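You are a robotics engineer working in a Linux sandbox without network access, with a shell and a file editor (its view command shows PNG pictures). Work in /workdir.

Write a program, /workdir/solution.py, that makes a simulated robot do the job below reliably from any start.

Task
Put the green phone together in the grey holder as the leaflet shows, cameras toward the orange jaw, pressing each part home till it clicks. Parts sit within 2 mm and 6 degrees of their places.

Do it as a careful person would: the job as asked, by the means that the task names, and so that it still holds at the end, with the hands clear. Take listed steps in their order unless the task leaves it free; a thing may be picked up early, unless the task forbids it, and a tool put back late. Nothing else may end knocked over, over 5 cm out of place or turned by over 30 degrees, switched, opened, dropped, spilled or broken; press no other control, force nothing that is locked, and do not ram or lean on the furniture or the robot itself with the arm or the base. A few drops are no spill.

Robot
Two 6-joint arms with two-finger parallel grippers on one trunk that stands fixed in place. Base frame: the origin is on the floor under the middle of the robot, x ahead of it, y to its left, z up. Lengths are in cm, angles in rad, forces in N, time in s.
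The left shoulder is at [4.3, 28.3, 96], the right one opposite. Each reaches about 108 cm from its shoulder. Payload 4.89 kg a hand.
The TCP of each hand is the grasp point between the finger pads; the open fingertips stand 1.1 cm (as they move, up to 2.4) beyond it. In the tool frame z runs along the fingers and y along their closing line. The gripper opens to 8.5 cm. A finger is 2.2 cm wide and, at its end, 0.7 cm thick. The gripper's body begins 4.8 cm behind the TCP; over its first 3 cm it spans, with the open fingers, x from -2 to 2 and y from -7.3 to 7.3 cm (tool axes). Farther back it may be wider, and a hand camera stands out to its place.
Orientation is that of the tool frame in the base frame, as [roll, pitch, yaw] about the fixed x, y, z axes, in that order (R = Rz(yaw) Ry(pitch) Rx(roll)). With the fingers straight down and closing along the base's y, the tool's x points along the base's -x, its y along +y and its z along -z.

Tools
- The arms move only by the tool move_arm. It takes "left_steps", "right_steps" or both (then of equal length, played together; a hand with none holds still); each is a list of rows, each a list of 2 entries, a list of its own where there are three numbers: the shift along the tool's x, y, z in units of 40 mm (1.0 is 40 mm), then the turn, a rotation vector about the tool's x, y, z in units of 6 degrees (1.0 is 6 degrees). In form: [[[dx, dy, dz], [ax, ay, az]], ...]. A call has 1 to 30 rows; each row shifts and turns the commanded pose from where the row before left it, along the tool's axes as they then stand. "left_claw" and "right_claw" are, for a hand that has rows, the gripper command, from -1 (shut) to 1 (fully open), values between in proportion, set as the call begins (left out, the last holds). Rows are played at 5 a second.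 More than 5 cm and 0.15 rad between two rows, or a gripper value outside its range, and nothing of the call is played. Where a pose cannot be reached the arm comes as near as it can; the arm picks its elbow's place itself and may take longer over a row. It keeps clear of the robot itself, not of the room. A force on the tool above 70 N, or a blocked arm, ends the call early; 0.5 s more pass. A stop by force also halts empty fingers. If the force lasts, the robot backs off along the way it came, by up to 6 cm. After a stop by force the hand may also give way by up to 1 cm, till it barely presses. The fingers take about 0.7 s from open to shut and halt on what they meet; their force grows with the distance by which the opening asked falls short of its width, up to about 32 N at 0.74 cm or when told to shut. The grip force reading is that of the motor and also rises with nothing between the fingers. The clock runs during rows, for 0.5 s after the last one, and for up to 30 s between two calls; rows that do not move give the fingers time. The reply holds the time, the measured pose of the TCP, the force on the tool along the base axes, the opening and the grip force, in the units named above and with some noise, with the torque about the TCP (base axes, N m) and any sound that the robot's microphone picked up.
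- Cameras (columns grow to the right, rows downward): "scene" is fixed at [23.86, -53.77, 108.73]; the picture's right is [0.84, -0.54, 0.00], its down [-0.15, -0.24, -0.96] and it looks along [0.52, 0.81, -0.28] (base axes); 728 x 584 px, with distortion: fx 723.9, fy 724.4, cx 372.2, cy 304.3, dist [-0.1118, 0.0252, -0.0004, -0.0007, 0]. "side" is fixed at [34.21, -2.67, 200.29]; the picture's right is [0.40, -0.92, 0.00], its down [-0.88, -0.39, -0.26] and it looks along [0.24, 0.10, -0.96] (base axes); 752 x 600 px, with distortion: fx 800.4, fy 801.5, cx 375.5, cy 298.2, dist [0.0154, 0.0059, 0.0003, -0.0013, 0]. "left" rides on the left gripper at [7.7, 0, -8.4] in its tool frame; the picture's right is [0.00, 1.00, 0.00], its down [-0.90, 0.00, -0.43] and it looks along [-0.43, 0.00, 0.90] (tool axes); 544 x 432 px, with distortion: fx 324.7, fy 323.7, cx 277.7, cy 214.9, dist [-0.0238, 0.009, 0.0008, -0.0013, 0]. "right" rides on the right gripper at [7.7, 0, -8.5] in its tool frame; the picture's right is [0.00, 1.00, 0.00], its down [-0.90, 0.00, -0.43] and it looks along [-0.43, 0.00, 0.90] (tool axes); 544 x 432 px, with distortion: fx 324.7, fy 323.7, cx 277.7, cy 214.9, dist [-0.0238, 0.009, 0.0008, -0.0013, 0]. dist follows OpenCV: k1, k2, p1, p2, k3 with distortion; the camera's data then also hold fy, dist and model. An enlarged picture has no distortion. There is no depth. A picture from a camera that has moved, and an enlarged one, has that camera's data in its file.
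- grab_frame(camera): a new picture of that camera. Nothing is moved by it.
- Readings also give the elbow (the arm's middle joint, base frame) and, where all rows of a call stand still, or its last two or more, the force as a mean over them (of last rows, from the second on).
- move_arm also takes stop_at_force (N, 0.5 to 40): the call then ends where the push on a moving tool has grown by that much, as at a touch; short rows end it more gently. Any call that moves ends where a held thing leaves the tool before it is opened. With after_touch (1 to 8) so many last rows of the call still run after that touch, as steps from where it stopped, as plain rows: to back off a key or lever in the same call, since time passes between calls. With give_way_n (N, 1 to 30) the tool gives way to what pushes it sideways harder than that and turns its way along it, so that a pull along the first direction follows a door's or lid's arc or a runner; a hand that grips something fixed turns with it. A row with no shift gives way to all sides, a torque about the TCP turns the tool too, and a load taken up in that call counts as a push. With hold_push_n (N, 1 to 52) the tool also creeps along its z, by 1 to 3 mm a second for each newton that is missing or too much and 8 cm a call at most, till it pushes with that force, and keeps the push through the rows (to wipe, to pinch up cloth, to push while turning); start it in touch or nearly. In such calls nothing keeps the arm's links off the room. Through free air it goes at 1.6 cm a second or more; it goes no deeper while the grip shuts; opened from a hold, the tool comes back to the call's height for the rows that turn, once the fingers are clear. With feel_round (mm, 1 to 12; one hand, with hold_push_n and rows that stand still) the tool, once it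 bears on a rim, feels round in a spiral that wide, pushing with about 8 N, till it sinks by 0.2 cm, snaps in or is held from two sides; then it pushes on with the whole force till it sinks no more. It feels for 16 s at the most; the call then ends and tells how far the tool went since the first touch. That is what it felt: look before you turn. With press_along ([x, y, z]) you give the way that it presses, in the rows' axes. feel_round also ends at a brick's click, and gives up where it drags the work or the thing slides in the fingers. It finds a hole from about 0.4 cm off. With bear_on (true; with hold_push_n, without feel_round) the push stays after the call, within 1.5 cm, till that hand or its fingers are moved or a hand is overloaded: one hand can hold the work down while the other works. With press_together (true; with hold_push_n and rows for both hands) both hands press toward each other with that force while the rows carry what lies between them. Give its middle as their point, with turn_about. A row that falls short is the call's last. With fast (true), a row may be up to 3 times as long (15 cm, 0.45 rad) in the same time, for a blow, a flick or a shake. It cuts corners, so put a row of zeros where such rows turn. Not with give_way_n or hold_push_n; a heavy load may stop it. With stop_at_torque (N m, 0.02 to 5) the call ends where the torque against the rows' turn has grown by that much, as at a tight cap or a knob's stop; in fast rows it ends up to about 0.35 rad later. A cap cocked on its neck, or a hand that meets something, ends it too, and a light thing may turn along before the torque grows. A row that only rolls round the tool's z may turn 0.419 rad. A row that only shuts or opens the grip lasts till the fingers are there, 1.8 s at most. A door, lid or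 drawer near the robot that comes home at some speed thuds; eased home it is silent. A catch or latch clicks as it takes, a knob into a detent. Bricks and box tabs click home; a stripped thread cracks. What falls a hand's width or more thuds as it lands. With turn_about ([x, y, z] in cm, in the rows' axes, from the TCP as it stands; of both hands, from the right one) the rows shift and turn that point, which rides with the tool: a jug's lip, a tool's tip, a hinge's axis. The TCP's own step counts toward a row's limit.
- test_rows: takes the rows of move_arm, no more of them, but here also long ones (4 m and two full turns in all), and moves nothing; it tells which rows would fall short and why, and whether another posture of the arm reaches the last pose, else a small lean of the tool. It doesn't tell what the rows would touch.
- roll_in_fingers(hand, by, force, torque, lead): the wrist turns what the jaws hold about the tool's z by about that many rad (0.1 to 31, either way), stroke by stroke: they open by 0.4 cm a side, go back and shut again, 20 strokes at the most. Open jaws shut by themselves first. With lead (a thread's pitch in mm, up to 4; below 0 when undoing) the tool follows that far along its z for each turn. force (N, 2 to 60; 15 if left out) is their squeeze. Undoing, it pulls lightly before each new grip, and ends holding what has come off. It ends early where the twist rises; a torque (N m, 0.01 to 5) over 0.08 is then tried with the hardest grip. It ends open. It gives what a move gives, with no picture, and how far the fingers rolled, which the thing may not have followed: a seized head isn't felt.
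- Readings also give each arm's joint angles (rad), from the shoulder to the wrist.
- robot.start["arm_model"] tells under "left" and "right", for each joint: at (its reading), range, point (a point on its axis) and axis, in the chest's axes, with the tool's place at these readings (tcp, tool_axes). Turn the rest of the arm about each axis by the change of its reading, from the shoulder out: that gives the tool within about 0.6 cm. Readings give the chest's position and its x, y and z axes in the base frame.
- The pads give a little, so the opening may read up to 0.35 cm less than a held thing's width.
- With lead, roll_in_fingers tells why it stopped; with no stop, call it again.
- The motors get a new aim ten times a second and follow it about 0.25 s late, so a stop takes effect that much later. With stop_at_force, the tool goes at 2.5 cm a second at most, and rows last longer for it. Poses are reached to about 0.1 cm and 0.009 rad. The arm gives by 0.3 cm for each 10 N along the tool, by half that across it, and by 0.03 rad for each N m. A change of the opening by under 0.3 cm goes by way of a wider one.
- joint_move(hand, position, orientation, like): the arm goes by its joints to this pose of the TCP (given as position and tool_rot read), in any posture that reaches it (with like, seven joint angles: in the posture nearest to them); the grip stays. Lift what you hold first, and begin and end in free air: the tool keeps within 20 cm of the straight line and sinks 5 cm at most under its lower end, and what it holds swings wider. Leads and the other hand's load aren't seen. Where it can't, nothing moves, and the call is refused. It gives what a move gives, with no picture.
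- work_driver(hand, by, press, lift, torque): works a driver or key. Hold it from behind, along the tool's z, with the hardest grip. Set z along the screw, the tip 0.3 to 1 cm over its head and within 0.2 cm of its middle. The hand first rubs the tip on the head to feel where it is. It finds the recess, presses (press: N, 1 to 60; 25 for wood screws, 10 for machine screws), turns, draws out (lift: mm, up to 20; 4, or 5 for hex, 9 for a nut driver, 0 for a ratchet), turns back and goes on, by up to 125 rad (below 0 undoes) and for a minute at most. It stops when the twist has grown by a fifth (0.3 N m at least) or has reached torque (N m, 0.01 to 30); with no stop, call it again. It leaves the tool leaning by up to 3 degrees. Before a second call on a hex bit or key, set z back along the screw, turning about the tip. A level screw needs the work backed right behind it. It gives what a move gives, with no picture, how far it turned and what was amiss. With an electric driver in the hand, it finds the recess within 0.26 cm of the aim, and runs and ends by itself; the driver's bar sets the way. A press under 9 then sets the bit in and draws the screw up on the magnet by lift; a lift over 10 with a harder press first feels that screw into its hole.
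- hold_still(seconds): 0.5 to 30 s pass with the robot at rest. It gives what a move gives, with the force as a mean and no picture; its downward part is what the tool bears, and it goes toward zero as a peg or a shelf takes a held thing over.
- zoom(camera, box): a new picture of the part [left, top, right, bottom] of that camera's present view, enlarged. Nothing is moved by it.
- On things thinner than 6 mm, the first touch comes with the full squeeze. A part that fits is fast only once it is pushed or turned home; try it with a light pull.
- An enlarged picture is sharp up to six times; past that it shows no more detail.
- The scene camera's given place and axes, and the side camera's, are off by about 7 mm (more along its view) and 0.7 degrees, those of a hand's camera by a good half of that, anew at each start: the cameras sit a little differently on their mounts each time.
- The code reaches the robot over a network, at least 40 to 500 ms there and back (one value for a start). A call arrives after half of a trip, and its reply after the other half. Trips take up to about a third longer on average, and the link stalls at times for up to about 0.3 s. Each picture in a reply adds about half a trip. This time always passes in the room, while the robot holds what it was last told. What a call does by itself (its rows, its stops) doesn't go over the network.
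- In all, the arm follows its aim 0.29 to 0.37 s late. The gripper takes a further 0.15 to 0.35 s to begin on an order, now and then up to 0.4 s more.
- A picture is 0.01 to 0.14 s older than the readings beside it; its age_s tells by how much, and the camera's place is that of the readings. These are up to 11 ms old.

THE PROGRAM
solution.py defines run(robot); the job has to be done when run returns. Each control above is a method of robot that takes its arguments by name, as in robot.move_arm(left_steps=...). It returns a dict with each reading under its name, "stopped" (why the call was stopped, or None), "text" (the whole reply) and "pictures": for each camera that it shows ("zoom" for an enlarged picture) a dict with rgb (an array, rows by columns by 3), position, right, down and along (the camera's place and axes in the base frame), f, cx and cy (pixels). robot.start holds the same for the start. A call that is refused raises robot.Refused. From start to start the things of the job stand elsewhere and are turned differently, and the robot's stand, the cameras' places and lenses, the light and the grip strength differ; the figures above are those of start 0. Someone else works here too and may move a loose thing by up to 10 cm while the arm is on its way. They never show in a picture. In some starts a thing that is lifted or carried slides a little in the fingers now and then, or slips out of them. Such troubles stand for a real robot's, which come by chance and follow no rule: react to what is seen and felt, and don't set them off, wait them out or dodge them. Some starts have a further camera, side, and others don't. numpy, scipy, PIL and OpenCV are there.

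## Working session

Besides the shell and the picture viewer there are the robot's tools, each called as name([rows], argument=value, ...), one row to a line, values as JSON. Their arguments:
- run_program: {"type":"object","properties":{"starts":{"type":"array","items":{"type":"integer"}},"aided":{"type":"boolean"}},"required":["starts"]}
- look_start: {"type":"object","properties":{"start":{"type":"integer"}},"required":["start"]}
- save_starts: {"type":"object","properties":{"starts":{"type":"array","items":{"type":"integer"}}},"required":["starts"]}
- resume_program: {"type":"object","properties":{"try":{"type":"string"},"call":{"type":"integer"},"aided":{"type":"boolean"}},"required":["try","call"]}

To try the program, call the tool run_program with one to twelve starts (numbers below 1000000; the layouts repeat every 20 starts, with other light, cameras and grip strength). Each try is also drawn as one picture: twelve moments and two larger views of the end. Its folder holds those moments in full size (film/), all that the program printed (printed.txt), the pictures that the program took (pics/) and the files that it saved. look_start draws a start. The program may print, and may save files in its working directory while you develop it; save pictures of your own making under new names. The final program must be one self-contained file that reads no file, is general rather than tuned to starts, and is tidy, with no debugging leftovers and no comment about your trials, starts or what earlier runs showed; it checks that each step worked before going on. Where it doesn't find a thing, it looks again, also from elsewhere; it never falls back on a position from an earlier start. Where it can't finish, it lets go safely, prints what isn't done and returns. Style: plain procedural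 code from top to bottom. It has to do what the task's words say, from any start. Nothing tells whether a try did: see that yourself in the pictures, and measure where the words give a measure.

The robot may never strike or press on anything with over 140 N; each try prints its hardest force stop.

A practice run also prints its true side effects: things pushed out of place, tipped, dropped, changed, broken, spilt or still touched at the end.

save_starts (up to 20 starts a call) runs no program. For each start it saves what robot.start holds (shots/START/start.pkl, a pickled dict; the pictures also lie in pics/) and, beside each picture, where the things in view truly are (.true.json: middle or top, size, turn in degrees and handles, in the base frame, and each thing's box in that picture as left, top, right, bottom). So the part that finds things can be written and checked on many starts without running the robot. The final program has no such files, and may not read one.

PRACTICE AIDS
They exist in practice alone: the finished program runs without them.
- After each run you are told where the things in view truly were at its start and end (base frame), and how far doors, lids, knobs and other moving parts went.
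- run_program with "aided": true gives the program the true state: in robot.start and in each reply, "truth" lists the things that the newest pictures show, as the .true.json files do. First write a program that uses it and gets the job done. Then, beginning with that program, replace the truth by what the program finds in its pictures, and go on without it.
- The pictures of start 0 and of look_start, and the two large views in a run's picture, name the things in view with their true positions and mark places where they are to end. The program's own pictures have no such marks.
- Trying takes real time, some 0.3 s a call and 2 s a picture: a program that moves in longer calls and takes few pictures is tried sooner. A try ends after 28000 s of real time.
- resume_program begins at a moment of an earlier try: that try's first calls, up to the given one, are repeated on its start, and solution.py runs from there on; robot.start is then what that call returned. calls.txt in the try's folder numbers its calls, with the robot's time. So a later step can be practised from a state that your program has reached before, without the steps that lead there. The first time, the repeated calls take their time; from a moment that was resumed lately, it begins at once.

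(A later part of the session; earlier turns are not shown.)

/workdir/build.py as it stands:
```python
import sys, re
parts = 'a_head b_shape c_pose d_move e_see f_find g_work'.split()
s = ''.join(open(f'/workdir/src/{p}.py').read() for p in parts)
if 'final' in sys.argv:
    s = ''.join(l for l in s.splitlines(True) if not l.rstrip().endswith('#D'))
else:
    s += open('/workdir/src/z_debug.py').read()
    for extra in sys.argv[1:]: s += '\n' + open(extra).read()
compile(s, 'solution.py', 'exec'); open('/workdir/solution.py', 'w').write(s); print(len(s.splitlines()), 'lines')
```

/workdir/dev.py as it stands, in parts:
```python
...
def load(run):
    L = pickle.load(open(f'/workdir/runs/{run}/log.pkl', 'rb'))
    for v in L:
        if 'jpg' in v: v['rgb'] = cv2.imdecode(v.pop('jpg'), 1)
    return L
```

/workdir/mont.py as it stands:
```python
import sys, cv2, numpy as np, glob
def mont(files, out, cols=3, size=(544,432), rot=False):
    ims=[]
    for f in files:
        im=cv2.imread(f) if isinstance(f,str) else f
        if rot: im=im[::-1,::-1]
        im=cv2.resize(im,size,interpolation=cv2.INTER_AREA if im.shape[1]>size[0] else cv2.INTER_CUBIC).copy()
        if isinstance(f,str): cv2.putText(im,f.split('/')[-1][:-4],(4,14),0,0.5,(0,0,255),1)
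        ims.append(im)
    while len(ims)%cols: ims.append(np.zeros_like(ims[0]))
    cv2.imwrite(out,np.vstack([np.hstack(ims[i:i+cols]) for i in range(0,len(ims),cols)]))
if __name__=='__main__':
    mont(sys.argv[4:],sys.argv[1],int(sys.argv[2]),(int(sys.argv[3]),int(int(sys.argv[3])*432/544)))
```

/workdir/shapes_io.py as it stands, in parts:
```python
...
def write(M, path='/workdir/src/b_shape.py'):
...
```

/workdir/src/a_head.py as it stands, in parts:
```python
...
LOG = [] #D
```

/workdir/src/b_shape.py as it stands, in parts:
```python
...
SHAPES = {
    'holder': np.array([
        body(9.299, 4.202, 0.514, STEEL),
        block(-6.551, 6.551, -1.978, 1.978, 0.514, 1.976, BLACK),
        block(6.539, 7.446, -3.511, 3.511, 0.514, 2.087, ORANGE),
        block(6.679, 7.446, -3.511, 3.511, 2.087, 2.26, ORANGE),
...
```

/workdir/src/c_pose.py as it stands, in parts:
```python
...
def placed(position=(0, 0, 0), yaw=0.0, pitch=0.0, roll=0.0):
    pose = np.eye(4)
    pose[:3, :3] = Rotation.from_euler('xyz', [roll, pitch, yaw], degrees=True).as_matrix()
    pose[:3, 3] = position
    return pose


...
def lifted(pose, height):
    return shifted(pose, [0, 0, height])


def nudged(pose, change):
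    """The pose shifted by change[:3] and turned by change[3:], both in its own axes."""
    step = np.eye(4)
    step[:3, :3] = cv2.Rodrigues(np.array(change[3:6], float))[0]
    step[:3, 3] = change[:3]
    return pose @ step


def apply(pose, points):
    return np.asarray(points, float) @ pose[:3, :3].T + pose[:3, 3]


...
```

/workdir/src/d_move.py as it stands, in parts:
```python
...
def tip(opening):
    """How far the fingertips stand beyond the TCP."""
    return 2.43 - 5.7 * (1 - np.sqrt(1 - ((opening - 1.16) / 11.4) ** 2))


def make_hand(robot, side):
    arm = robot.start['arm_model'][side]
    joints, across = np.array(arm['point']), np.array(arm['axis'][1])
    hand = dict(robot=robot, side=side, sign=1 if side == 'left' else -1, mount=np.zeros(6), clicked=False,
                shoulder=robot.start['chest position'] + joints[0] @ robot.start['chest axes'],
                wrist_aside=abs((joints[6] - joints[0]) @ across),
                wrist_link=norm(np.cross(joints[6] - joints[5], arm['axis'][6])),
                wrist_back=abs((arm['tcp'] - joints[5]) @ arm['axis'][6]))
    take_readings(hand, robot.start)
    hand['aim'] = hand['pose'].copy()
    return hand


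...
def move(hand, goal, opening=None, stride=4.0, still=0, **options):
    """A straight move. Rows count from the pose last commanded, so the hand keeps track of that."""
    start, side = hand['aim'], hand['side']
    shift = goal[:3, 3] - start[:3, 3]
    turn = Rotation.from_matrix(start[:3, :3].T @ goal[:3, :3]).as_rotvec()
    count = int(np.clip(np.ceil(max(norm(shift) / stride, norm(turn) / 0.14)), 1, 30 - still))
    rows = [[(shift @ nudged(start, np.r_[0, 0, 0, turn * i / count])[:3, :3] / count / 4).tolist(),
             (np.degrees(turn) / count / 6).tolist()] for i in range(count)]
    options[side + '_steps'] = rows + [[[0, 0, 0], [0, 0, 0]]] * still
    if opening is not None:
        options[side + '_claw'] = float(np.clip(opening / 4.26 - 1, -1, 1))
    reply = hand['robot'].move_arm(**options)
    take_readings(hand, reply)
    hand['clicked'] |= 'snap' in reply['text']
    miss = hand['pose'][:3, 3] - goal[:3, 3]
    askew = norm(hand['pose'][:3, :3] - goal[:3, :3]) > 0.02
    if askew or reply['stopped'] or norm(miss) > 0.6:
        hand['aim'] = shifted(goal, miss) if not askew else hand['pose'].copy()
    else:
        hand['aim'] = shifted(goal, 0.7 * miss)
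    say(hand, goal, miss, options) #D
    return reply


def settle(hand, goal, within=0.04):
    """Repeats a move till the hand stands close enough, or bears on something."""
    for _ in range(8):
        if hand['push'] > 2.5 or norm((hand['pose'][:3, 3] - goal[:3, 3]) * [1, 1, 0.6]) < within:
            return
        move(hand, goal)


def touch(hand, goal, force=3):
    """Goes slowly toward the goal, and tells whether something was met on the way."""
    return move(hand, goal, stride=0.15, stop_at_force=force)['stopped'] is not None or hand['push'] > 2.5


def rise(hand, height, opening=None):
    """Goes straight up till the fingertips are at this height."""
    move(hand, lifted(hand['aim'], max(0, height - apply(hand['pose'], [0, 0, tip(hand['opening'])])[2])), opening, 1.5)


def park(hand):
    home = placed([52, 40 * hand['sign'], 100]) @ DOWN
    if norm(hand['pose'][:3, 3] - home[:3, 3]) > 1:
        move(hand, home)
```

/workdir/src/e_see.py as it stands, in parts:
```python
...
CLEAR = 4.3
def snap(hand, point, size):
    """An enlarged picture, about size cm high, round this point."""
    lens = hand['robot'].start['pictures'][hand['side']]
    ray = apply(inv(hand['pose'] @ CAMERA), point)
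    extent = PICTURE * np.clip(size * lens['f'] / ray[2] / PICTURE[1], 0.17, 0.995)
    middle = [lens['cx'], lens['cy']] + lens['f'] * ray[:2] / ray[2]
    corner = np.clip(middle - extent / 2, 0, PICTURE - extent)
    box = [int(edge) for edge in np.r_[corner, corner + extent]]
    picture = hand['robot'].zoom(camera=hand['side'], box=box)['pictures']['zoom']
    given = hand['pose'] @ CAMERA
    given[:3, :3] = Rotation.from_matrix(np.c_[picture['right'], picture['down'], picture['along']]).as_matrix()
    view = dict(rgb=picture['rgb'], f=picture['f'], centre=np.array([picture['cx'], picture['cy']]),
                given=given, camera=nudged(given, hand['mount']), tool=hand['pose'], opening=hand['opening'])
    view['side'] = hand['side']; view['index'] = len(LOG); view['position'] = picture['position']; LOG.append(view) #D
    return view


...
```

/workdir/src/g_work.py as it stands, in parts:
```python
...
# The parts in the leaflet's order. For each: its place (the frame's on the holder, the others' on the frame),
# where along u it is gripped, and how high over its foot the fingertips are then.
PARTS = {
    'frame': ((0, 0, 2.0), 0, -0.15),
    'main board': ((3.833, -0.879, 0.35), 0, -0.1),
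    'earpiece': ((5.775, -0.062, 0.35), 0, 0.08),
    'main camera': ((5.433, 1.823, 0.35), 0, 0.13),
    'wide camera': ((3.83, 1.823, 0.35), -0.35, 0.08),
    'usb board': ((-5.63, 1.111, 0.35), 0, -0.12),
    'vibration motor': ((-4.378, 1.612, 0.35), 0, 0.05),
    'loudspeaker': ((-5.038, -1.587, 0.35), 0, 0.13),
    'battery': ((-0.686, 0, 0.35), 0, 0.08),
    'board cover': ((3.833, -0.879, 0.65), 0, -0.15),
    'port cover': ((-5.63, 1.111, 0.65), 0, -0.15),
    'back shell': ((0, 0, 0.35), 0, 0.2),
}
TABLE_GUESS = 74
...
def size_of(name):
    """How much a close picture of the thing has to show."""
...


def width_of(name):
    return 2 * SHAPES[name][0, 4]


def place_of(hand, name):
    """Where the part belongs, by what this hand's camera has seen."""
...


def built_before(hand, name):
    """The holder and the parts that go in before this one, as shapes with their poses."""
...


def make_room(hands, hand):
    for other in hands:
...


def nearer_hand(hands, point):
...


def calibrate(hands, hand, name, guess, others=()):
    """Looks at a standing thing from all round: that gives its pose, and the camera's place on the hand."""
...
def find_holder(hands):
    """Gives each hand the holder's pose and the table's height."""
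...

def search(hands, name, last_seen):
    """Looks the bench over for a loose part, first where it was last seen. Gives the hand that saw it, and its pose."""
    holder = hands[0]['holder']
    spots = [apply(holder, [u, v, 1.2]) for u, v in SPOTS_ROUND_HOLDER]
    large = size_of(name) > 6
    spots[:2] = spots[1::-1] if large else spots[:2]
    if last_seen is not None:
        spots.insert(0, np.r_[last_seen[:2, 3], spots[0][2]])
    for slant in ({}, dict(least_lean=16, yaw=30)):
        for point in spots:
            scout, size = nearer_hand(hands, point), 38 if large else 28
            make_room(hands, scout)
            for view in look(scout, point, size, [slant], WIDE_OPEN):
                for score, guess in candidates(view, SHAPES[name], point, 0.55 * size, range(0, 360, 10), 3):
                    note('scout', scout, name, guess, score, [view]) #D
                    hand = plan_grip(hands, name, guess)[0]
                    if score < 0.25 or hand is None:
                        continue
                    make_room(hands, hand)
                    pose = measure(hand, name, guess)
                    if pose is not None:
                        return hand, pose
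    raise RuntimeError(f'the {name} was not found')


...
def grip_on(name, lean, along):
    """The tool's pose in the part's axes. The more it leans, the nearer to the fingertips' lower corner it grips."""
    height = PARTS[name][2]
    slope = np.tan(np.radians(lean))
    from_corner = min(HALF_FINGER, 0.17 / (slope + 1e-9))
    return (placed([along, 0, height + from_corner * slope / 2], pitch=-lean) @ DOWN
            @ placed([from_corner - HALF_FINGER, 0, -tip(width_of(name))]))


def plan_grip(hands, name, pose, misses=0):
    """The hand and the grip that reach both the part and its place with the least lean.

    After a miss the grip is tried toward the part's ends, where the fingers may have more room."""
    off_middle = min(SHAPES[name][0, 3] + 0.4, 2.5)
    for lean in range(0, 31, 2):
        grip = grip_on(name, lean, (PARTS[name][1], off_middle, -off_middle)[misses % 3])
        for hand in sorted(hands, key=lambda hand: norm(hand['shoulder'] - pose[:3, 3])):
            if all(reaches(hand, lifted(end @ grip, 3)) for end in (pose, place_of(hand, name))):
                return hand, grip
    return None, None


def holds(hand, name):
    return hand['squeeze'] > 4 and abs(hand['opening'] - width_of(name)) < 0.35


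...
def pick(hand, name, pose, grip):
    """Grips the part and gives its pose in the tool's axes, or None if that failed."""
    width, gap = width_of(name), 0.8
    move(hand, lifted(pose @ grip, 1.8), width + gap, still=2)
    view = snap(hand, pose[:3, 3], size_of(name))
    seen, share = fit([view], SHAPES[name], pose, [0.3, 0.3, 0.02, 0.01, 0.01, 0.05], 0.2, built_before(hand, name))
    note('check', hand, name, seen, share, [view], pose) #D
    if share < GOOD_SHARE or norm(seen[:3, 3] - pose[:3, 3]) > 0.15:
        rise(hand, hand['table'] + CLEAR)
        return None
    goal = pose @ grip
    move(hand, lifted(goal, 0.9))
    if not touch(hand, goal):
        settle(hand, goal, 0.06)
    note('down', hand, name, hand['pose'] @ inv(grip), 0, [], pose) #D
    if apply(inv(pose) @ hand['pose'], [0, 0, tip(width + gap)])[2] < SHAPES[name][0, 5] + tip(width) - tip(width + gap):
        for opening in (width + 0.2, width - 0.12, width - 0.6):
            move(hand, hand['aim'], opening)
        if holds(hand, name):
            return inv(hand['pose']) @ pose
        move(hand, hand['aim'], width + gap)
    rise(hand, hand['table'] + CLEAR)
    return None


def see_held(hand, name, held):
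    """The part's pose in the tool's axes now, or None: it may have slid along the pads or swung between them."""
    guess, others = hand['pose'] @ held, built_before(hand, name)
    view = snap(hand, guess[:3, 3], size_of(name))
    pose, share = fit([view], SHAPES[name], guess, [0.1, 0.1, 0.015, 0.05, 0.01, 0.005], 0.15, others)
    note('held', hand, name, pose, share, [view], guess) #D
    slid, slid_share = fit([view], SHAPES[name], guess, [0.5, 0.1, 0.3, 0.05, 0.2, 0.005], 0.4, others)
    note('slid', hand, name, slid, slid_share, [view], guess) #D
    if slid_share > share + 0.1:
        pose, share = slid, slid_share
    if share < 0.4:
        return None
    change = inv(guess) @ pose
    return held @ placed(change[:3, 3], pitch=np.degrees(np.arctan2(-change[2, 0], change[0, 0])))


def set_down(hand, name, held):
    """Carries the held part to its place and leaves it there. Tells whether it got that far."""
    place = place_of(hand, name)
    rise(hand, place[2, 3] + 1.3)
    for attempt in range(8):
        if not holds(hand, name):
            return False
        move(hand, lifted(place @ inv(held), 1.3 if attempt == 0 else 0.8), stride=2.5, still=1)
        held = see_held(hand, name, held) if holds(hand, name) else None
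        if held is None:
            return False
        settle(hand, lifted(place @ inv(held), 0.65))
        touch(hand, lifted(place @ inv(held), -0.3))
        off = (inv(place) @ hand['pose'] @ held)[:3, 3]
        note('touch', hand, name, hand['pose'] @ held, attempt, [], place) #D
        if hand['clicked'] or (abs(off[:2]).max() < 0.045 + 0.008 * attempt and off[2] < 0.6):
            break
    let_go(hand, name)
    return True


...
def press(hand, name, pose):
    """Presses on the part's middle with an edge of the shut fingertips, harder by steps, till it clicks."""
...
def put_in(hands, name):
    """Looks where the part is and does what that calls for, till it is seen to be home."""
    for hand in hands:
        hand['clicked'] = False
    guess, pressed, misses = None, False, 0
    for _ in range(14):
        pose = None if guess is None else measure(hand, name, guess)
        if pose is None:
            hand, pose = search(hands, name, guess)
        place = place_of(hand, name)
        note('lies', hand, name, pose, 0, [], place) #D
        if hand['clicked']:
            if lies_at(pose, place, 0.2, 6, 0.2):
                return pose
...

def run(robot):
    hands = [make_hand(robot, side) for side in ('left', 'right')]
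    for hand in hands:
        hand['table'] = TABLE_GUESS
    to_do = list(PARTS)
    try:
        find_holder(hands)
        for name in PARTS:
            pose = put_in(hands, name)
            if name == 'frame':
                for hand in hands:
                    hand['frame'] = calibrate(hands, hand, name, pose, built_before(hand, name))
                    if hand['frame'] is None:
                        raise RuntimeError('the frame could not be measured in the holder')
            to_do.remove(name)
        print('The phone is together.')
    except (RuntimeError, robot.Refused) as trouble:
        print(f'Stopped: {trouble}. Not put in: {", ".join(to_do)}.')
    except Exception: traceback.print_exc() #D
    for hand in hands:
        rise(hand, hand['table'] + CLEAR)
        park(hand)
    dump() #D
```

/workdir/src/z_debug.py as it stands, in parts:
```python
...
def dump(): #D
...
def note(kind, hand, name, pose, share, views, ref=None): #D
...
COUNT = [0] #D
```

```bash
cd /workdir && cat dev.py | head -40; python3 - <<'E'
import pickle
N = pickle.load(open('/workdir/runs/021_start45/notes.pkl','rb'))
print([(n['name'], n['views']) for n in N if n['kind']=='scout'])
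E
```

```text
import sys, glob, os
from mont import mont
def source(parts='a_head b_shape c_pose d_move e_see f_find g_work'):
    return ''.join(open(f'/workdir/src/{p}.py').read() for p in parts.split() if os.path.exists(f'/workdir/src/{p}.py'))
exec(source())
def load(run):
    L = pickle.load(open(f'/workdir/runs/{run}/log.pkl', 'rb'))
    for v in L:
        if 'jpg' in v: v['rgb'] = cv2.imdecode(v.pop('jpg'), 1)
    return L
[('holder', [0]), ('frame', [13]), ('main board', [34]), ('earpiece', [43]), ('main camera', [52]), ('wide camera', [68]), ('usb board', [77]), ('vibration motor', [87]), ('loudspeaker', [97]), ('battery', [107]), ('board cover', [118]), ('port cover', [129]), ('back shell', [138]), ('back shell', [142]), ('back shell', [146]), ('back shell', [150])]
```

```bash
cd /workdir && python3 - <<'E'
from dev import *
L = load('021_start45')
im = np.hstack([L[i]['rgb'][:, :, ::-1] for i in (34, 129)])
cv2.imwrite('my/t.png', cv2.resize(im, None, fx=1.3, fy=1.3, interpolation=cv2.INTER_CUBIC))
E
```

```text
(no output)
```

View /workdir/my/t.png

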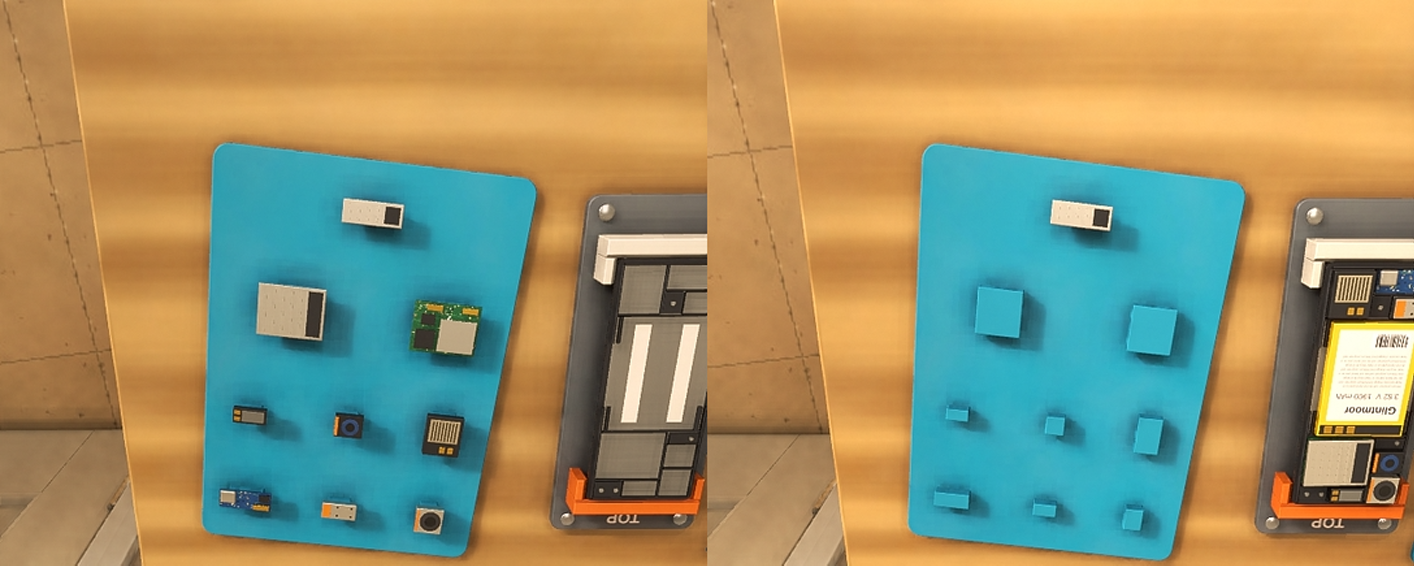

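```bash
cd /workdir && cp -r src my/src_v019 && python3 - <<'E'
import re
p='src/g_work.py'; s=open(p).read()
def rep(a,b,n=1):
    global s
    assert s.count(a)==n, (a, s.count(a))
    s=s.replace(a,b)
rep("""    'frame': ((0, 0, 2.0), 0, -0.15),
    'main board': ((3.833, -0.879, 0.35), 0, -0.1),
    'earpiece': ((5.775, -0.062, 0.35), 0, 0.08),
    'main camera': ((5.433, 1.823, 0.35), 0, 0.13),
    'wide camera': ((3.83, 1.823, 0.35), -0.35, 0.08),
    'usb board': ((-5.63, 1.111, 0.35), 0, -0.12),
    'vibration motor': ((-4.378, 1.612, 0.35), 0, 0.05),
    'loudspeaker': ((-5.038, -1.587, 0.35), 0, 0.13),
    'battery': ((-0.686, 0, 0.35), 0, 0.08),
    'board cover': ((3.833, -0.879, 0.65), 0, -0.15),
    'port cover': ((-5.63, 1.111, 0.65), 0, -0.15),
    'back shell': ((0, 0, 0.35), 0, 0.2),
""","""    'frame': ((0, 0, 2.0), 0, 0.45),
    'main board': ((3.833, -0.879, 0.35), 0, 0.35),
    'earpiece': ((5.775, -0.062, 0.35), 0, 0.12),
    'main camera': ((5.433, 1.823, 0.35), 0, 0.1),
    'wide camera': ((3.83, 1.823, 0.35), -0.35, 0.12),
    'usb board': ((-5.63, 1.111, 0.35), 0, 0.35),
    'vibration motor': ((-4.378, 1.612, 0.35), 0, 0.15),
    'loudspeaker': ((-5.038, -1.587, 0.35), 0, 0.12),
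    'battery': ((-0.686, 0, 0.35), 0, 0.3),
    'board cover': ((3.833, -0.879, 0.65), 0, 0.35),
    'port cover': ((-5.63, 1.111, 0.65), 0, 0.35),
    'back shell': ((0, 0, 0.35), 0, 0.05),
""")
rep("and how high over its foot the fingertips are then.","and how far under its foot the fingertips reach then.")
rep("""    height = PARTS[name][2]
    slope""","""    slope""")
rep("[along, 0, height + from_corner * slope / 2]","[along, 0, from_corner * slope / 2 - PARTS[name][2]]")
rep("""    off_middle = min(SHAPES[name][0, 3] + 0.4, 2.5)
    for lean in range(0, 31, 2):
        grip = grip_on(name, lean, (PARTS[name][1], off_middle, -off_middle)[misses % 3])
""","""    half = SHAPES[name][0, 3]
    near, far = min(half / 2 + 0.2, 2.5), min(half + 0.5, 5.8)
    for lean in range(0, 31, 2):
        grip = grip_on(name, lean, (PARTS[name][1], near, -near, far, -far)[misses % 5])
""")
rep("""    return hand['squeeze'] > 4 and abs(hand['opening'] - width_of(name)) < 0.35""",
"""    return hand['squeeze'] > 2 and abs(hand['opening'] - width_of(name)) < 0.2""")
rep("""    \"\"\"Grips the part and gives its pose in the tool's axes, or None if that failed.\"\"\"
    width, gap = width_of(name), 0.8
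    move(hand, lifted(pose @ grip, 1.8), width + gap, still=2)""",
"""    \"\"\"Grips the part and gives its pose in the tool's axes, or None if that failed.

    A thin part is squeezed only lightly, or it would roll out from between the pads.\"\"\"
    width, thickness, gap = width_of(name), SHAPES[name][0, 5], 0.8
    move(hand, lifted(pose @ grip, 2), width + gap, still=2)""")
rep("""    move(hand, lifted(goal, 0.9))
    if not touch(hand, goal):""","""    move(hand, lifted(goal, 1.1))
    if not touch(hand, goal):""")
rep("""    if apply(inv(pose) @ hand['pose'], [0, 0, tip(width + gap)])[2] < SHAPES[name][0, 5] + tip(width) - tip(width + gap):
        for opening in (width + 0.2, width - 0.12, width - 0.6):
            move(hand, hand['aim'], opening)
""","""    if apply(inv(pose) @ hand['pose'], [0, 0, tip(width + gap)])[2] < thickness:
        for beyond in (0.15, -0.3) if thickness < 0.3 else (0.2, -0.12, -0.6):
            move(hand, hand['aim'], width + beyond)
""")
rep("""    change = inv(guess) @ pose
    return held @ placed(change[:3, 3], pitch=np.degrees(np.arctan2(-change[2, 0], change[0, 0])))""",
"""    change = inv(guess) @ pose
    swing = np.degrees(np.arctan2(-change[2, 0], change[0, 0])) if is_large(name) else 0
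    return held @ placed(change[:3, 3], pitch=swing)""")
rep("""    place = place_of(hand, name)
    rise(hand, place[2, 3] + 1.3)
""","""    place = place_of(hand, name)
    above = lifted(place, PARTS[name][2])
    rise(hand, place[2, 3] + 1.3)
""")
rep("move(hand, lifted(place @ inv(held), 1.3 if attempt == 0 else 0.8)","move(hand, lifted(above @ inv(held), 1.3 if attempt == 0 else 0.8)")
rep("settle(hand, lifted(place @ inv(held), 0.65))","settle(hand, lifted(above @ inv(held), 0.65))")
rep("and off[2] < 0.6):","and off[2] < PARTS[name][2] + 0.55):")
rep("""def width_of(name):""","""def is_large(name):
    return size_of(name) > 6


def width_of(name):""")
rep("""    large = size_of(name) > 6
    spots[:2] = spots[1::-1] if large else spots[:2]
""","""    if is_large(name):
        spots[:2] = spots[1], spots[0]
""")
rep("38 if large else 28","38 if is_large(name) else 28")
rep("""                    if pose is not None:
                        return hand, pose""","""                    if pose is not None and not is_built_in(hand, name, pose):
                        return hand, pose""")
rep("""def search(hands""","""def is_built_in(hand, name, pose):
    \"\"\"Whether what was taken for the part is just the top of something that is already in the holder.\"\"\"
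    for solids, at in built_before(hand, name):
        top = apply(inv(at) @ pose, [0, 0, SHAPES[name][:, 5].max()])
        if ((top[:2] > solids[:, :2]).all(1) & (top < solids[:, 3:6] + [0, 0, 0.08]).all(1)).any():
            return True
    return False


def search(hands""")
rep("""def run(robot):""","""def press_all(hands, names):
    \"\"\"A pop means that some catch has let go, so each of these parts is pressed again.\"\"\"
    for hand in hands:
        hand['popped'] = False
    for name in names:
        hand = nearer_hand(hands, place_of(hands[0], name)[:3, 3])
        make_room(hands, hand)
        hand['clicked'] = False
        press(hand, name, place_of(hand, name))


def withdraw(hand):
    \"\"\"Sets down whatever the hand still holds, and takes it out of the way.\"\"\"
    if hand['squeeze'] > 2 and hand['opening'] > 0.5:
        touch(hand, lifted(hand['aim'], hand['table'] - hand['pose'][2, 3]))
        move(hand, hand['aim'], hand['opening'] + 0.5, still=1)
    rise(hand, hand['table'] + CLEAR)
    park(hand)


def run(robot):""")
rep("""    to_do = list(PARTS)
    try:""","""    done = []
    try:""")
rep("""            to_do.remove(name)
""","""            done.append(name)
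            if any(hand['popped'] for hand in hands):
                press_all(hands, done)
""")
rep("""{", ".join(to_do)}.')""","""{", ".join(name for name in PARTS if name not in done)}.')""")
rep("""    for hand in hands:
        rise(hand, hand['table'] + CLEAR)
        park(hand)
    dump() #D""","""    for hand in hands:
        withdraw(hand)
    dump() #D""")
open(p,'w').write(s)
p='src/d_move.py'; s=open(p).read()
rep("mount=np.zeros(6), clicked=False,\n","mount=np.zeros(6),\n                clicked=False, popped=False,\n")
rep("""    hand['clicked'] |= 'snap' in reply['text']
""","""    hand['clicked'] |= 'snap' in reply['text']
    hand['popped'] |= 'pop' in reply['text']
""")
open(p,'w').write(s)
p='src/e_see.py'; s=open(p).read()
rep("view['side'] = hand['side'];","view['truth'] = shot.get('truth'); view['side'] = hand['side'];")
rep("""    picture = hand['robot'].zoom(camera=hand['side'], box=box)['pictures']['zoom']
""","""    shot = hand['robot'].zoom(camera=hand['side'], box=box)
    picture = shot['pictures']['zoom']
""")
open(p,'w').write(s)
E
cat > exp16.py <<'E'

RES = []; DROPPED = set(); real_set_down = set_down
KEY = {'frame': 'phone frame', 'battery': 'battery'}
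def truth_of(hand, name):
    r = hand['robot'].grab_frame(camera=hand['side']); COUNT[0] += 1
    return [(t['centre'], t['yaw'], t['tilt']) for t in r.get('truth', []) if KEY.get(name, name) in t['name']]
def set_down(hand, name, held):
    if name in DROPPED: return real_set_down(hand, name, held)
    DROPPED.add(name)
    place = place_of(hand, name); rise(hand, place[2, 3] + 1.3)
    a, b = hand['aim'], lifted(place @ inv(held), 1.3 + PARTS[name][2]); f = RNG.uniform(0.05, 1)
    mid = nudged(a, np.r_[0, 0, 0, f * Rotation.from_matrix(a[:3, :3].T @ b[:3, :3]).as_rotvec()]); mid[:3, 3] = a[:3, 3] + f * (b[:3, 3] - a[:3, 3])
    move(hand, mid, stride=2.5)
    move(hand, hand['aim'], width_of(name) + 0.3, still=1)
    RES.append(dict(name=name, f=round(f, 2), at=(hand['pose'] @ held)[:3, 3].round(1).tolist(), lands=truth_of(hand, name), view=len(LOG)))
    note('drop', hand, name, hand['pose'] @ held, f, [])
    return False
def run(robot):
    global RNG
    RNG = np.random.default_rng(int(abs(robot.start['right_wrist_force'][0]) * 1000 + abs(robot.start['left_wrist_force'][1]) * 77 + robot.start['left_position'][0] * 100))
    hands = [make_hand(robot, side) for side in ('left', 'right')]
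    for hand in hands: hand['table'] = TABLE_GUESS
    done = []
    try:
        find_holder(hands)
        for name in PARTS:
            n0 = len(LOG)
            try:
                pose = put_in(hands, name); done.append(name); ok = True
            except RuntimeError as e:
                ok = False; print(e)
                if name == 'frame': break
            if RES and RES[-1]['name'] == name: RES[-1].update(ok=ok, pics=len(LOG) - n0)
            if name == 'frame':
                for hand in hands: hand['frame'] = calibrate(hands, hand, name, pose, built_before(hand, name))
            if any(hand['popped'] for hand in hands): print('pop at', name); press_all(hands, done)
    except Exception: traceback.print_exc()
    for hand in hands: withdraw(hand)
    pickle.dump(RES, open('res.pkl', 'wb')); dump()
E
grep -h -o "[a-z]*pop[a-z]*" runs/*/moves.txt runs/*/printed.txt | sort | uniq -c; python3 build.py exp16.py
```

```text
      7 pop
1040 lines
```

run_program(starts=[1,45,50,52,43,47], aided=true)

```text
start 1: the program ran to its end; ended at 232 s after 177 calls; force stops 0; side effects: none; picture: runs/023_start1/film.png
truly, at the start (base frame, cm): bare phone frame middle [68.1, 12.0, 75.5], turned -90.0 degrees; main board middle [62.9, -13.8, 75.4], turned -92.0 degrees; main camera middle [73.9, -13.4, 75.5], turned -92.0 degrees; earpiece middle [68.3, -23.8, 75.4], turned -92.0 degrees; wide camera middle [68.5, -18.4, 75.5], turned -92.0 degrees; usb board middle [73.5, -24.0, 75.4], turned -92.0 degrees; vibration motor middle [73.7, -18.6, 75.4], turned -92.0 degrees; loudspeaker middle [68.7, -13.2, 75.5], turned -92.0 degrees; slim battery middle [75.4, 20.5, 75.4], turned -90.0 degrees; board cover middle [62.6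, -21.8, 75.3], turned -92.0 degrees; port cover middle [57.6, -18.0, 75.3], turned -92.0 degrees; green back shell middle [62.4, 20.4, 75.0], turned -90.0 degrees; small parts mat middle [65.9, -18.3, 74.6], turned -92.0 degrees; large parts mat middle [68.1, 16.2, 74.6], turned -90.0 degrees; red tape gun middle [72.4, 40.4, 76.9], turned 10.0 degrees; green phone leaflet middle [90.8, 4.2, 88.5], turned -86.0 degrees
truly, at the end (base frame, cm): bare phone frame middle [69.3, 5.2, 75.7], turned -90.0 degrees; main board middle [62.9, -13.8, 75.4], turned -92.0 degrees; main camera middle [73.9, -13.4, 75.5], turned -92.0 degrees; earpiece middle [68.3, -23.8, 75.4], turned -92.0 degrees; wide camera middle [68.5, -18.4, 75.5], turned -92.0 degrees; usb board middle [73.5, -24.0, 75.4], turned -92.0 degrees; vibration motor middle [73.7, -18.6, 75.4], turned -92.0 degrees; loudspeaker middle [68.7, -13.2, 75.5], turned -92.0 degrees; slim battery middle [75.4, 20.5, 75.4], turned -90.0 degrees; board cover middle [62.6, -21.8, 75.3], turned -92.0 degrees; port cover middle [57.6, -18.0, 75.3], turned -92.0 degrees; green back shell middle [62.4, 20.4, 75.0], turned -90.0 degrees; red tape gun middle [72.4, 40.4, 76.9], turned 10.0 degrees; brown return carton right bottom flap middle [61.3, 60.0, 74.4], turned to -0.0 degrees (shut 90.0, open 0.0); brown return carton back bottom flap middle [60.9, 63.0, 75.1], turned to 0.0 degrees (shut 90.0, open 0.0); brown return carton right wall middle [69.0, 60.0, 74.4], turned to 2.0 degrees (shut 90.0, open 0.0)
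truly, parts that move: light switch rocker turns from -7 (shut) to 7 (open) degrees: 7 at the start, 7 to 7 on the way, 7 at the end; brown return carton right bottom flap turns from 90 (shut) to 0 (open) degrees: -0 at the start, -0 to -0 on the way, -0 at the end; brown return carton back bottom flap turns from 90 (shut) to 0 (open) degrees: 0 at the start, 0 to 0 on the way, 0 at the end; brown return carton right wall turns from 90 (shut) to 0 (open) degrees: 2 at the start, 2 to 2 on the way, 2 at the end
the frame did not go home
calls 119 pictures 58 real 333

start 45: the program ran to its end; ended at 235 s after 172 calls; force stops 0; side effects: none; picture: runs/023_start45/film.png
truly, at the start (base frame, cm): bare phone frame middle [84.3, 5.4, 75.5], turned -93.0 degrees; main board middle [82.1, -16.1, 75.4], turned -97.0 degrees; main camera middle [93.1, -16.6, 75.5], turned -97.0 degrees; earpiece middle [86.7, -26.5, 75.4], turned -97.0 degrees; wide camera middle [87.4, -21.1, 75.5], turned -97.0 degrees; usb board middle [91.9, -27.1, 75.4], turned -97.0 degrees; vibration motor middle [92.5, -21.7, 75.4], turned -97.0 degrees; loudspeaker middle [87.9, -16.0, 75.5], turned -97.0 degrees; slim battery middle [92.1, 13.5, 75.4], turned -93.0 degrees; board cover middle [81.2, -24.0, 75.3], turned -97.0 degrees; port cover middle [76.4, -19.9, 75.3], turned -97.0 degrees; green back shell middle [76.1, 19.8, 74.6], turned -81.0 degrees; large parts mat middle [84.5, 9.6, 74.6], turned -93.0 degrees; small parts mat middle [84.8, -20.8, 74.6], turned -97.0 degrees; red tape gun middle [87.4, 35.4, 76.9], turned 10.0 degrees
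truly, at the end (base frame, cm): bare phone frame middle [84.5, 0.5, 75.8], turned -90.0 degrees; main board middle [82.1, -16.1, 75.4], turned -97.0 degrees; main camera middle [93.1, -16.6, 75.5], turned -97.0 degrees; earpiece middle [86.7, -26.5, 75.4], turned -97.0 degrees; wide camera middle [87.4, -21.1, 75.5], turned -97.0 degrees; usb board middle [91.9, -27.1, 75.4], turned -97.0 degrees; vibration motor middle [92.5, -21.7, 75.4], turned -97.0 degrees; loudspeaker middle [87.9, -16.0, 75.5], turned -97.0 degrees; slim battery middle [92.0, 13.4, 75.4], turned -93.0 degrees; board cover middle [81.2, -24.0, 75.3], turned -97.0 degrees; port cover middle [76.4, -19.9, 75.3], turned -97.0 degrees; green back shell middle [76.1, 19.9, 74.6], turned -81.0 degrees; brown return carton right bottom flap middle [76.3, 55.0, 74.4], turned to -0.0 degrees (shut 90.0, open 0.0); brown return carton back bottom flap middle [75.9, 58.0, 75.1], turned to 0.0 degrees (shut 90.0, open 0.0); brown return carton right wall middle [84.0, 55.0, 74.4], turned to 2.0 degrees (shut 90.0, open 0.0); brown return carton back wall middle [84.0, 58.0, 75.1], turned to 178.0 degrees (shut 90.0, open 0.0)
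truly, parts that move: light switch rocker turns from -7 (shut) to 7 (open) degrees: 7 at the start, 7 to 7 on the way, 7 at the end; brown return carton right wall turns from 90 (shut) to 0 (open) degrees: 2 at the start, 2 to 2 on the way, 2 at the end; brown return carton back wall turns from 90 (shut) to 0 (open) degrees: 178 at the start, 178 to 178 on the way, 178 at the end; brown return carton right bottom flap turns from 90 (shut) to 0 (open) degrees: -0 at the start, -0 to -0 on the way, -0 at the end; brown return carton back bottom flap turns from 90 (shut) to 0 (open) degrees: 0 at the start, 0 to 0 on the way, 0 at the end
the frame did not go home
calls 114 pictures 58 real 336

start 50: the program ran to its end; ended at 233 s after 174 calls; force stops 3, the hardest at 70 N; side effects: none; picture: runs/023_start50/film.png
truly, at the start (base frame, cm): bare phone frame middle [72.4, 22.2, 75.5], turned -92.0 degrees; main board middle [68.7, -3.7, 75.4], turned -94.0 degrees; main camera middle [79.7, -3.8, 75.5], turned -94.0 degrees; earpiece middle [73.8, -13.9, 75.4], turned -94.0 degrees; wide camera middle [74.2, -8.6, 75.5], turned -94.0 degrees; usb board middle [78.9, -14.3, 75.4], turned -94.0 degrees; vibration motor middle [79.3, -8.9, 75.4], turned -94.0 degrees; loudspeaker middle [74.5, -3.4, 75.5], turned -94.0 degrees; slim battery middle [80.0, 30.4, 75.4], turned -92.0 degrees; board cover middle [68.1, -11.7, 75.3], turned -94.0 degrees; port cover middle [63.2, -7.7, 75.3], turned -94.0 degrees; green back shell middle [67.0, 30.8, 75.0], turned -92.0 degrees; large parts mat middle [72.5, 26.4, 74.6], turned -92.0 degrees; red tape gun middle [77.4, 50.4, 76.9], turned 10.0 degrees; small parts mat middle [71.6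, -8.4, 74.6], turned -94.0 degrees; green phone leaflet middle [96.9, 15.6, 88.5], turned -88.0 degrees
truly, at the end (base frame, cm): bare phone frame middle [73.3, 17.2, 74.6], turned -91.0 degrees; main board middle [68.7, -3.7, 75.4], turned -94.0 degrees; main camera middle [79.7, -3.8, 75.5], turned -94.0 degrees; earpiece middle [73.8, -13.9, 75.4], turned -94.0 degrees; wide camera middle [74.2, -8.6, 75.5], turned -94.0 degrees; usb board middle [78.9, -14.3, 75.4], turned -94.0 degrees; vibration motor middle [79.3, -8.9, 75.4], turned -94.0 degrees; loudspeaker middle [74.5, -3.4, 75.5], turned -94.0 degrees; slim battery middle [80.0, 30.4, 75.4], turned -92.0 degrees; board cover middle [68.1, -11.7, 75.3], turned -94.0 degrees; port cover middle [63.2, -7.7, 75.3], turned -94.0 degrees; green back shell middle [67.0, 30.8, 75.0], turned -92.0 degrees; large parts mat middle [72.5, 26.4, 74.6], turned -92.0 degrees; red tape gun middle [77.4, 50.4, 76.9], turned 10.0 degrees
the frame did not go home
calls 116 pictures 58 real 332

start 52: the program ran to its end; ended at 254 s after 173 calls; force stops 0; side effects: none; picture: runs/023_start52/film.png
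truly, at the start (base frame, cm): bare phone frame middle [75.5, 21.8, 75.5], turned -90.0 degrees; main board middle [70.3, -3.4, 75.4], turned -89.0 degrees; main camera middle [81.3, -2.3, 75.5], turned -89.0 degrees; earpiece middle [76.4, -13.0, 75.4], turned -89.0 degrees; wide camera middle [76.2, -7.6, 75.5], turned -89.0 degrees; usb board middle [81.6, -12.9, 75.4], turned -89.0 degrees; vibration motor middle [81.4, -7.5, 75.4], turned -89.0 degrees; loudspeaker middle [76.1, -2.4, 75.5], turned -89.0 degrees; slim battery middle [82.9, 30.2, 75.4], turned -90.0 degrees; board cover middle [70.5, -11.4, 75.3], turned -89.0 degrees; port cover middle [65.2, -7.9, 75.3], turned -89.0 degrees; green back shell middle [59.5, 25.8, 74.4], turned -180.0 degrees; large parts mat middle [75.5, 26.0, 74.6], turned -90.0 degrees; small parts mat middle [73.6, -7.7, 74.6], turned -89.0 degrees; red tape gun middle [77.4, 50.4, 76.9], turned 10.0 degrees; green phone leaflet middle [96.9, 10.0, 88.5], turned -90.0 degrees
truly, at the end (base frame, cm): bare phone frame middle [75.3, 17.2, 74.9], turned -90.0 degrees; main board middle [70.3, -3.4, 75.4], turned -89.0 degrees; main camera middle [81.3, -2.3, 75.5], turned -89.0 degrees; earpiece middle [76.4, -13.0, 75.4], turned -89.0 degrees; wide camera middle [76.2, -7.6, 75.5], turned -89.0 degrees; usb board middle [81.6, -12.9, 75.4], turned -89.0 degrees; vibration motor middle [81.4, -7.5, 75.4], turned -89.0 degrees; loudspeaker middle [76.1, -2.4, 75.5], turned -89.0 degrees; slim battery middle [82.9, 30.2, 75.4], turned -90.0 degrees; board cover middle [70.5, -11.4, 75.3], turned -89.0 degrees; port cover middle [65.2, -7.9, 75.3], turned -89.0 degrees; green back shell middle [59.5, 25.8, 74.4], turned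 -180.0 degrees; large parts mat middle [75.5, 26.0, 74.6], turned -90.0 degrees; red tape gun middle [77.4, 50.4, 76.9], turned 10.0 degrees; brown return carton right bottom flap middle [66.3, 70.0, 74.4], turned to -0.0 degrees (shut 90.0, open 0.0); brown return carton back bottom flap middle [65.9, 73.0, 75.1], turned to 0.0 degrees (shut 90.0, open 0.0)
truly, parts that move: light switch rocker turns from -7 (shut) to 7 (open) degrees: 7 at the start, 7 to 7 on the way, 7 at the end; brown return carton right bottom flap turns from 90 (shut) to 0 (open) degrees: -0 at the start, -0 to -0 on the way, -0 at the end; brown return carton back bottom flap turns from 90 (shut) to 0 (open) degrees: 0 at the start, 0 to 0 on the way, 0 at the end
the frame did not go home
calls 115 pictures 58 real 336

start 43: the program ran to its end; ended at 2164 s after 1574 calls; force stops 0; side effects: none; picture: runs/023_start43/film.png
truly, at the start (base frame, cm): bare phone frame middle [80.7, 11.0, 75.5], turned -87.0 degrees; main board middle [79.0, -11.0, 75.4], turned -95.0 degrees; main camera middle [90.0, -11.2, 75.5], turned -95.0 degrees; earpiece middle [83.9, -21.3, 75.4], turned -95.0 degrees; wide camera middle [84.4, -15.9, 75.5], turned -95.0 degrees; usb board middle [89.0, -21.7, 75.4], turned -95.0 degrees; vibration motor middle [89.5, -16.4, 75.4], turned -95.0 degrees; loudspeaker middle [84.8, -10.7, 75.5], turned -95.0 degrees; slim battery middle [87.7, 19.7, 75.4], turned -87.0 degrees; board cover middle [78.2, -18.9, 75.3], turned -95.0 degrees; port cover middle [73.4, -14.9, 75.3], turned -95.0 degrees; green back shell middle [74.7, 19.1, 75.0], turned -87.0 degrees; small parts mat middle [81.8, -15.7, 74.6], turned -95.0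 degrees; large parts mat middle [80.5, 15.2, 74.6], turned -87.0 degrees
truly, at the end (base frame, cm): bare phone frame middle [80.0, 0.0, 76.3], turned -90.0 degrees; main board middle [82.6, -5.2, 74.5], turned -94.0 degrees; main camera middle [85.4, 1.8, 76.6], turned -92.0 degrees; earpiece middle [85.8, -0.1, 76.6], turned -90.0 degrees; wide camera middle [84.1, -11.0, 75.1], turned -94.0 degrees; usb board middle [84.4, -13.6, 75.1], turned -94.0 degrees; vibration motor middle [75.6, 1.6, 76.6], turned -90.0 degrees; loudspeaker middle [84.8, -8.8, 75.2], turned -94.0 degrees; slim battery middle [82.1, 6.2, 74.7], turned -90.0 degrees; board cover middle [82.5, -5.4, 74.8], turned -91.0 degrees; port cover middle [73.6, -13.0, 75.2], turned -86.0 degrees; green back shell middle [80.0, 0.0, 76.8], turned -90.0 degrees; red tape gun middle [82.4, 40.4, 76.9], turned 10.0 degrees; brown return carton right wall middle [79.0, 60.0, 74.4], turned to 2.0 degrees (shut 90.0, open 0.0); brown return carton back wall middle [79.0, 63.0, 75.1], turned to 178.0 degrees (shut 90.0, open 0.0)
truly, parts that move: light switch rocker turns from -7 (shut) to 7 (open) degrees: 7 at the start, 7 to 7 on the way, 7 at the end; brown return carton right bottom flap turns from 90 (shut) to 0 (open) degrees: -0 at the start, -0 to -0 on the way, -0 at the end; brown return carton back bottom flap turns from 90 (shut) to 0 (open) degrees: 0 at the start, 0 to 0 on the way, 0 at the end; brown return carton right wall turns from 90 (shut) to 0 (open) degrees: 2 at the start, 2 to 2 on the way, 2 at the end; brown return carton back wall turns from 90 (shut) to 0 (open) degrees: 178 at the start, 178 to 178 on the way, 178 at the end
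the main board did not go home
pop at main camera
the wide camera was not found
the usb board did not go home
the loudspeaker was not found
the battery did not go home
the board cover did not go home
the port cover did not go home
calls 1048 pictures 526 real 2669

start 47: the program ran to its end; ended at 246 s after 167 calls; force stops 0; side effects: none; picture: runs/023_start47/film.png
truly, at the start (base frame, cm): bare phone frame middle [80.5, 11.8, 75.5], turned -90.0 degrees; main board middle [74.7, -9.5, 75.4], turned -86.0 degrees; main camera middle [85.6, -8.0, 75.5], turned -86.0 degrees; earpiece middle [81.1, -18.9, 75.4], turned -86.0 degrees; wide camera middle [80.8, -13.5, 75.5], turned -86.0 degrees; usb board middle [86.3, -18.5, 75.4], turned -86.0 degrees; vibration motor middle [86.0, -13.2, 75.4], turned -86.0 degrees; loudspeaker middle [80.5, -8.3, 75.5], turned -86.0 degrees; slim battery middle [87.9, 20.2, 75.4], turned -90.0 degrees; board cover middle [75.2, -17.4, 75.3], turned -86.0 degrees; port cover middle [69.8, -14.2, 75.3], turned -86.0 degrees; green back shell middle [67.0, 12.1, 74.6], turned -175.0 degrees; small parts mat middle [78.2, -13.6, 74.6], turned -86.0 degrees; large parts mat middle [80.5, 16.0, 74.6], turned -90.0 degrees
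truly, at the end (base frame, cm): bare phone frame middle [80.3, 6.4, 74.8], turned -90.0 degrees; main board middle [74.7, -9.5, 75.4], turned -86.0 degrees; main camera middle [85.6, -8.0, 75.5], turned -86.0 degrees; earpiece middle [81.1, -18.9, 75.4], turned -86.0 degrees; wide camera middle [80.8, -13.5, 75.5], turned -86.0 degrees; usb board middle [86.3, -18.5, 75.4], turned -86.0 degrees; vibration motor middle [86.0, -13.2, 75.4], turned -86.0 degrees; loudspeaker middle [80.5, -8.3, 75.5], turned -86.0 degrees; slim battery middle [87.9, 20.2, 75.4], turned -90.0 degrees; board cover middle [75.2, -17.4, 75.3], turned -86.0 degrees; port cover middle [69.8, -14.2, 75.3], turned -86.0 degrees; green back shell middle [67.0, 12.1, 74.6], turned -175.0 degrees; red tape gun middle [82.4, 40.4, 76.9], turned 10.0 degrees; large parts mat middle [80.5, 16.0, 74.6], turned -90.0 degrees
truly, parts that move: light switch rocker turns from -7 (shut) to 7 (open) degrees: 7 at the start, 7 to 7 on the way, 7 at the end; brown return carton right bottom flap turns from 90 (shut) to 0 (open) degrees: -0 at the start, -0 to -0 on the way, -0 at the end; brown return carton back bottom flap turns from 90 (shut) to 0 (open) degrees: 0 at the start, 0 to 0 on the way, 0 at the end; brown return carton right wall turns from 90 (shut) to 0 (open) degrees: 2 at the start, 2 to 2 on the way, 2 at the end
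the frame did not go home
calls 111 pictures 56 real 335
```

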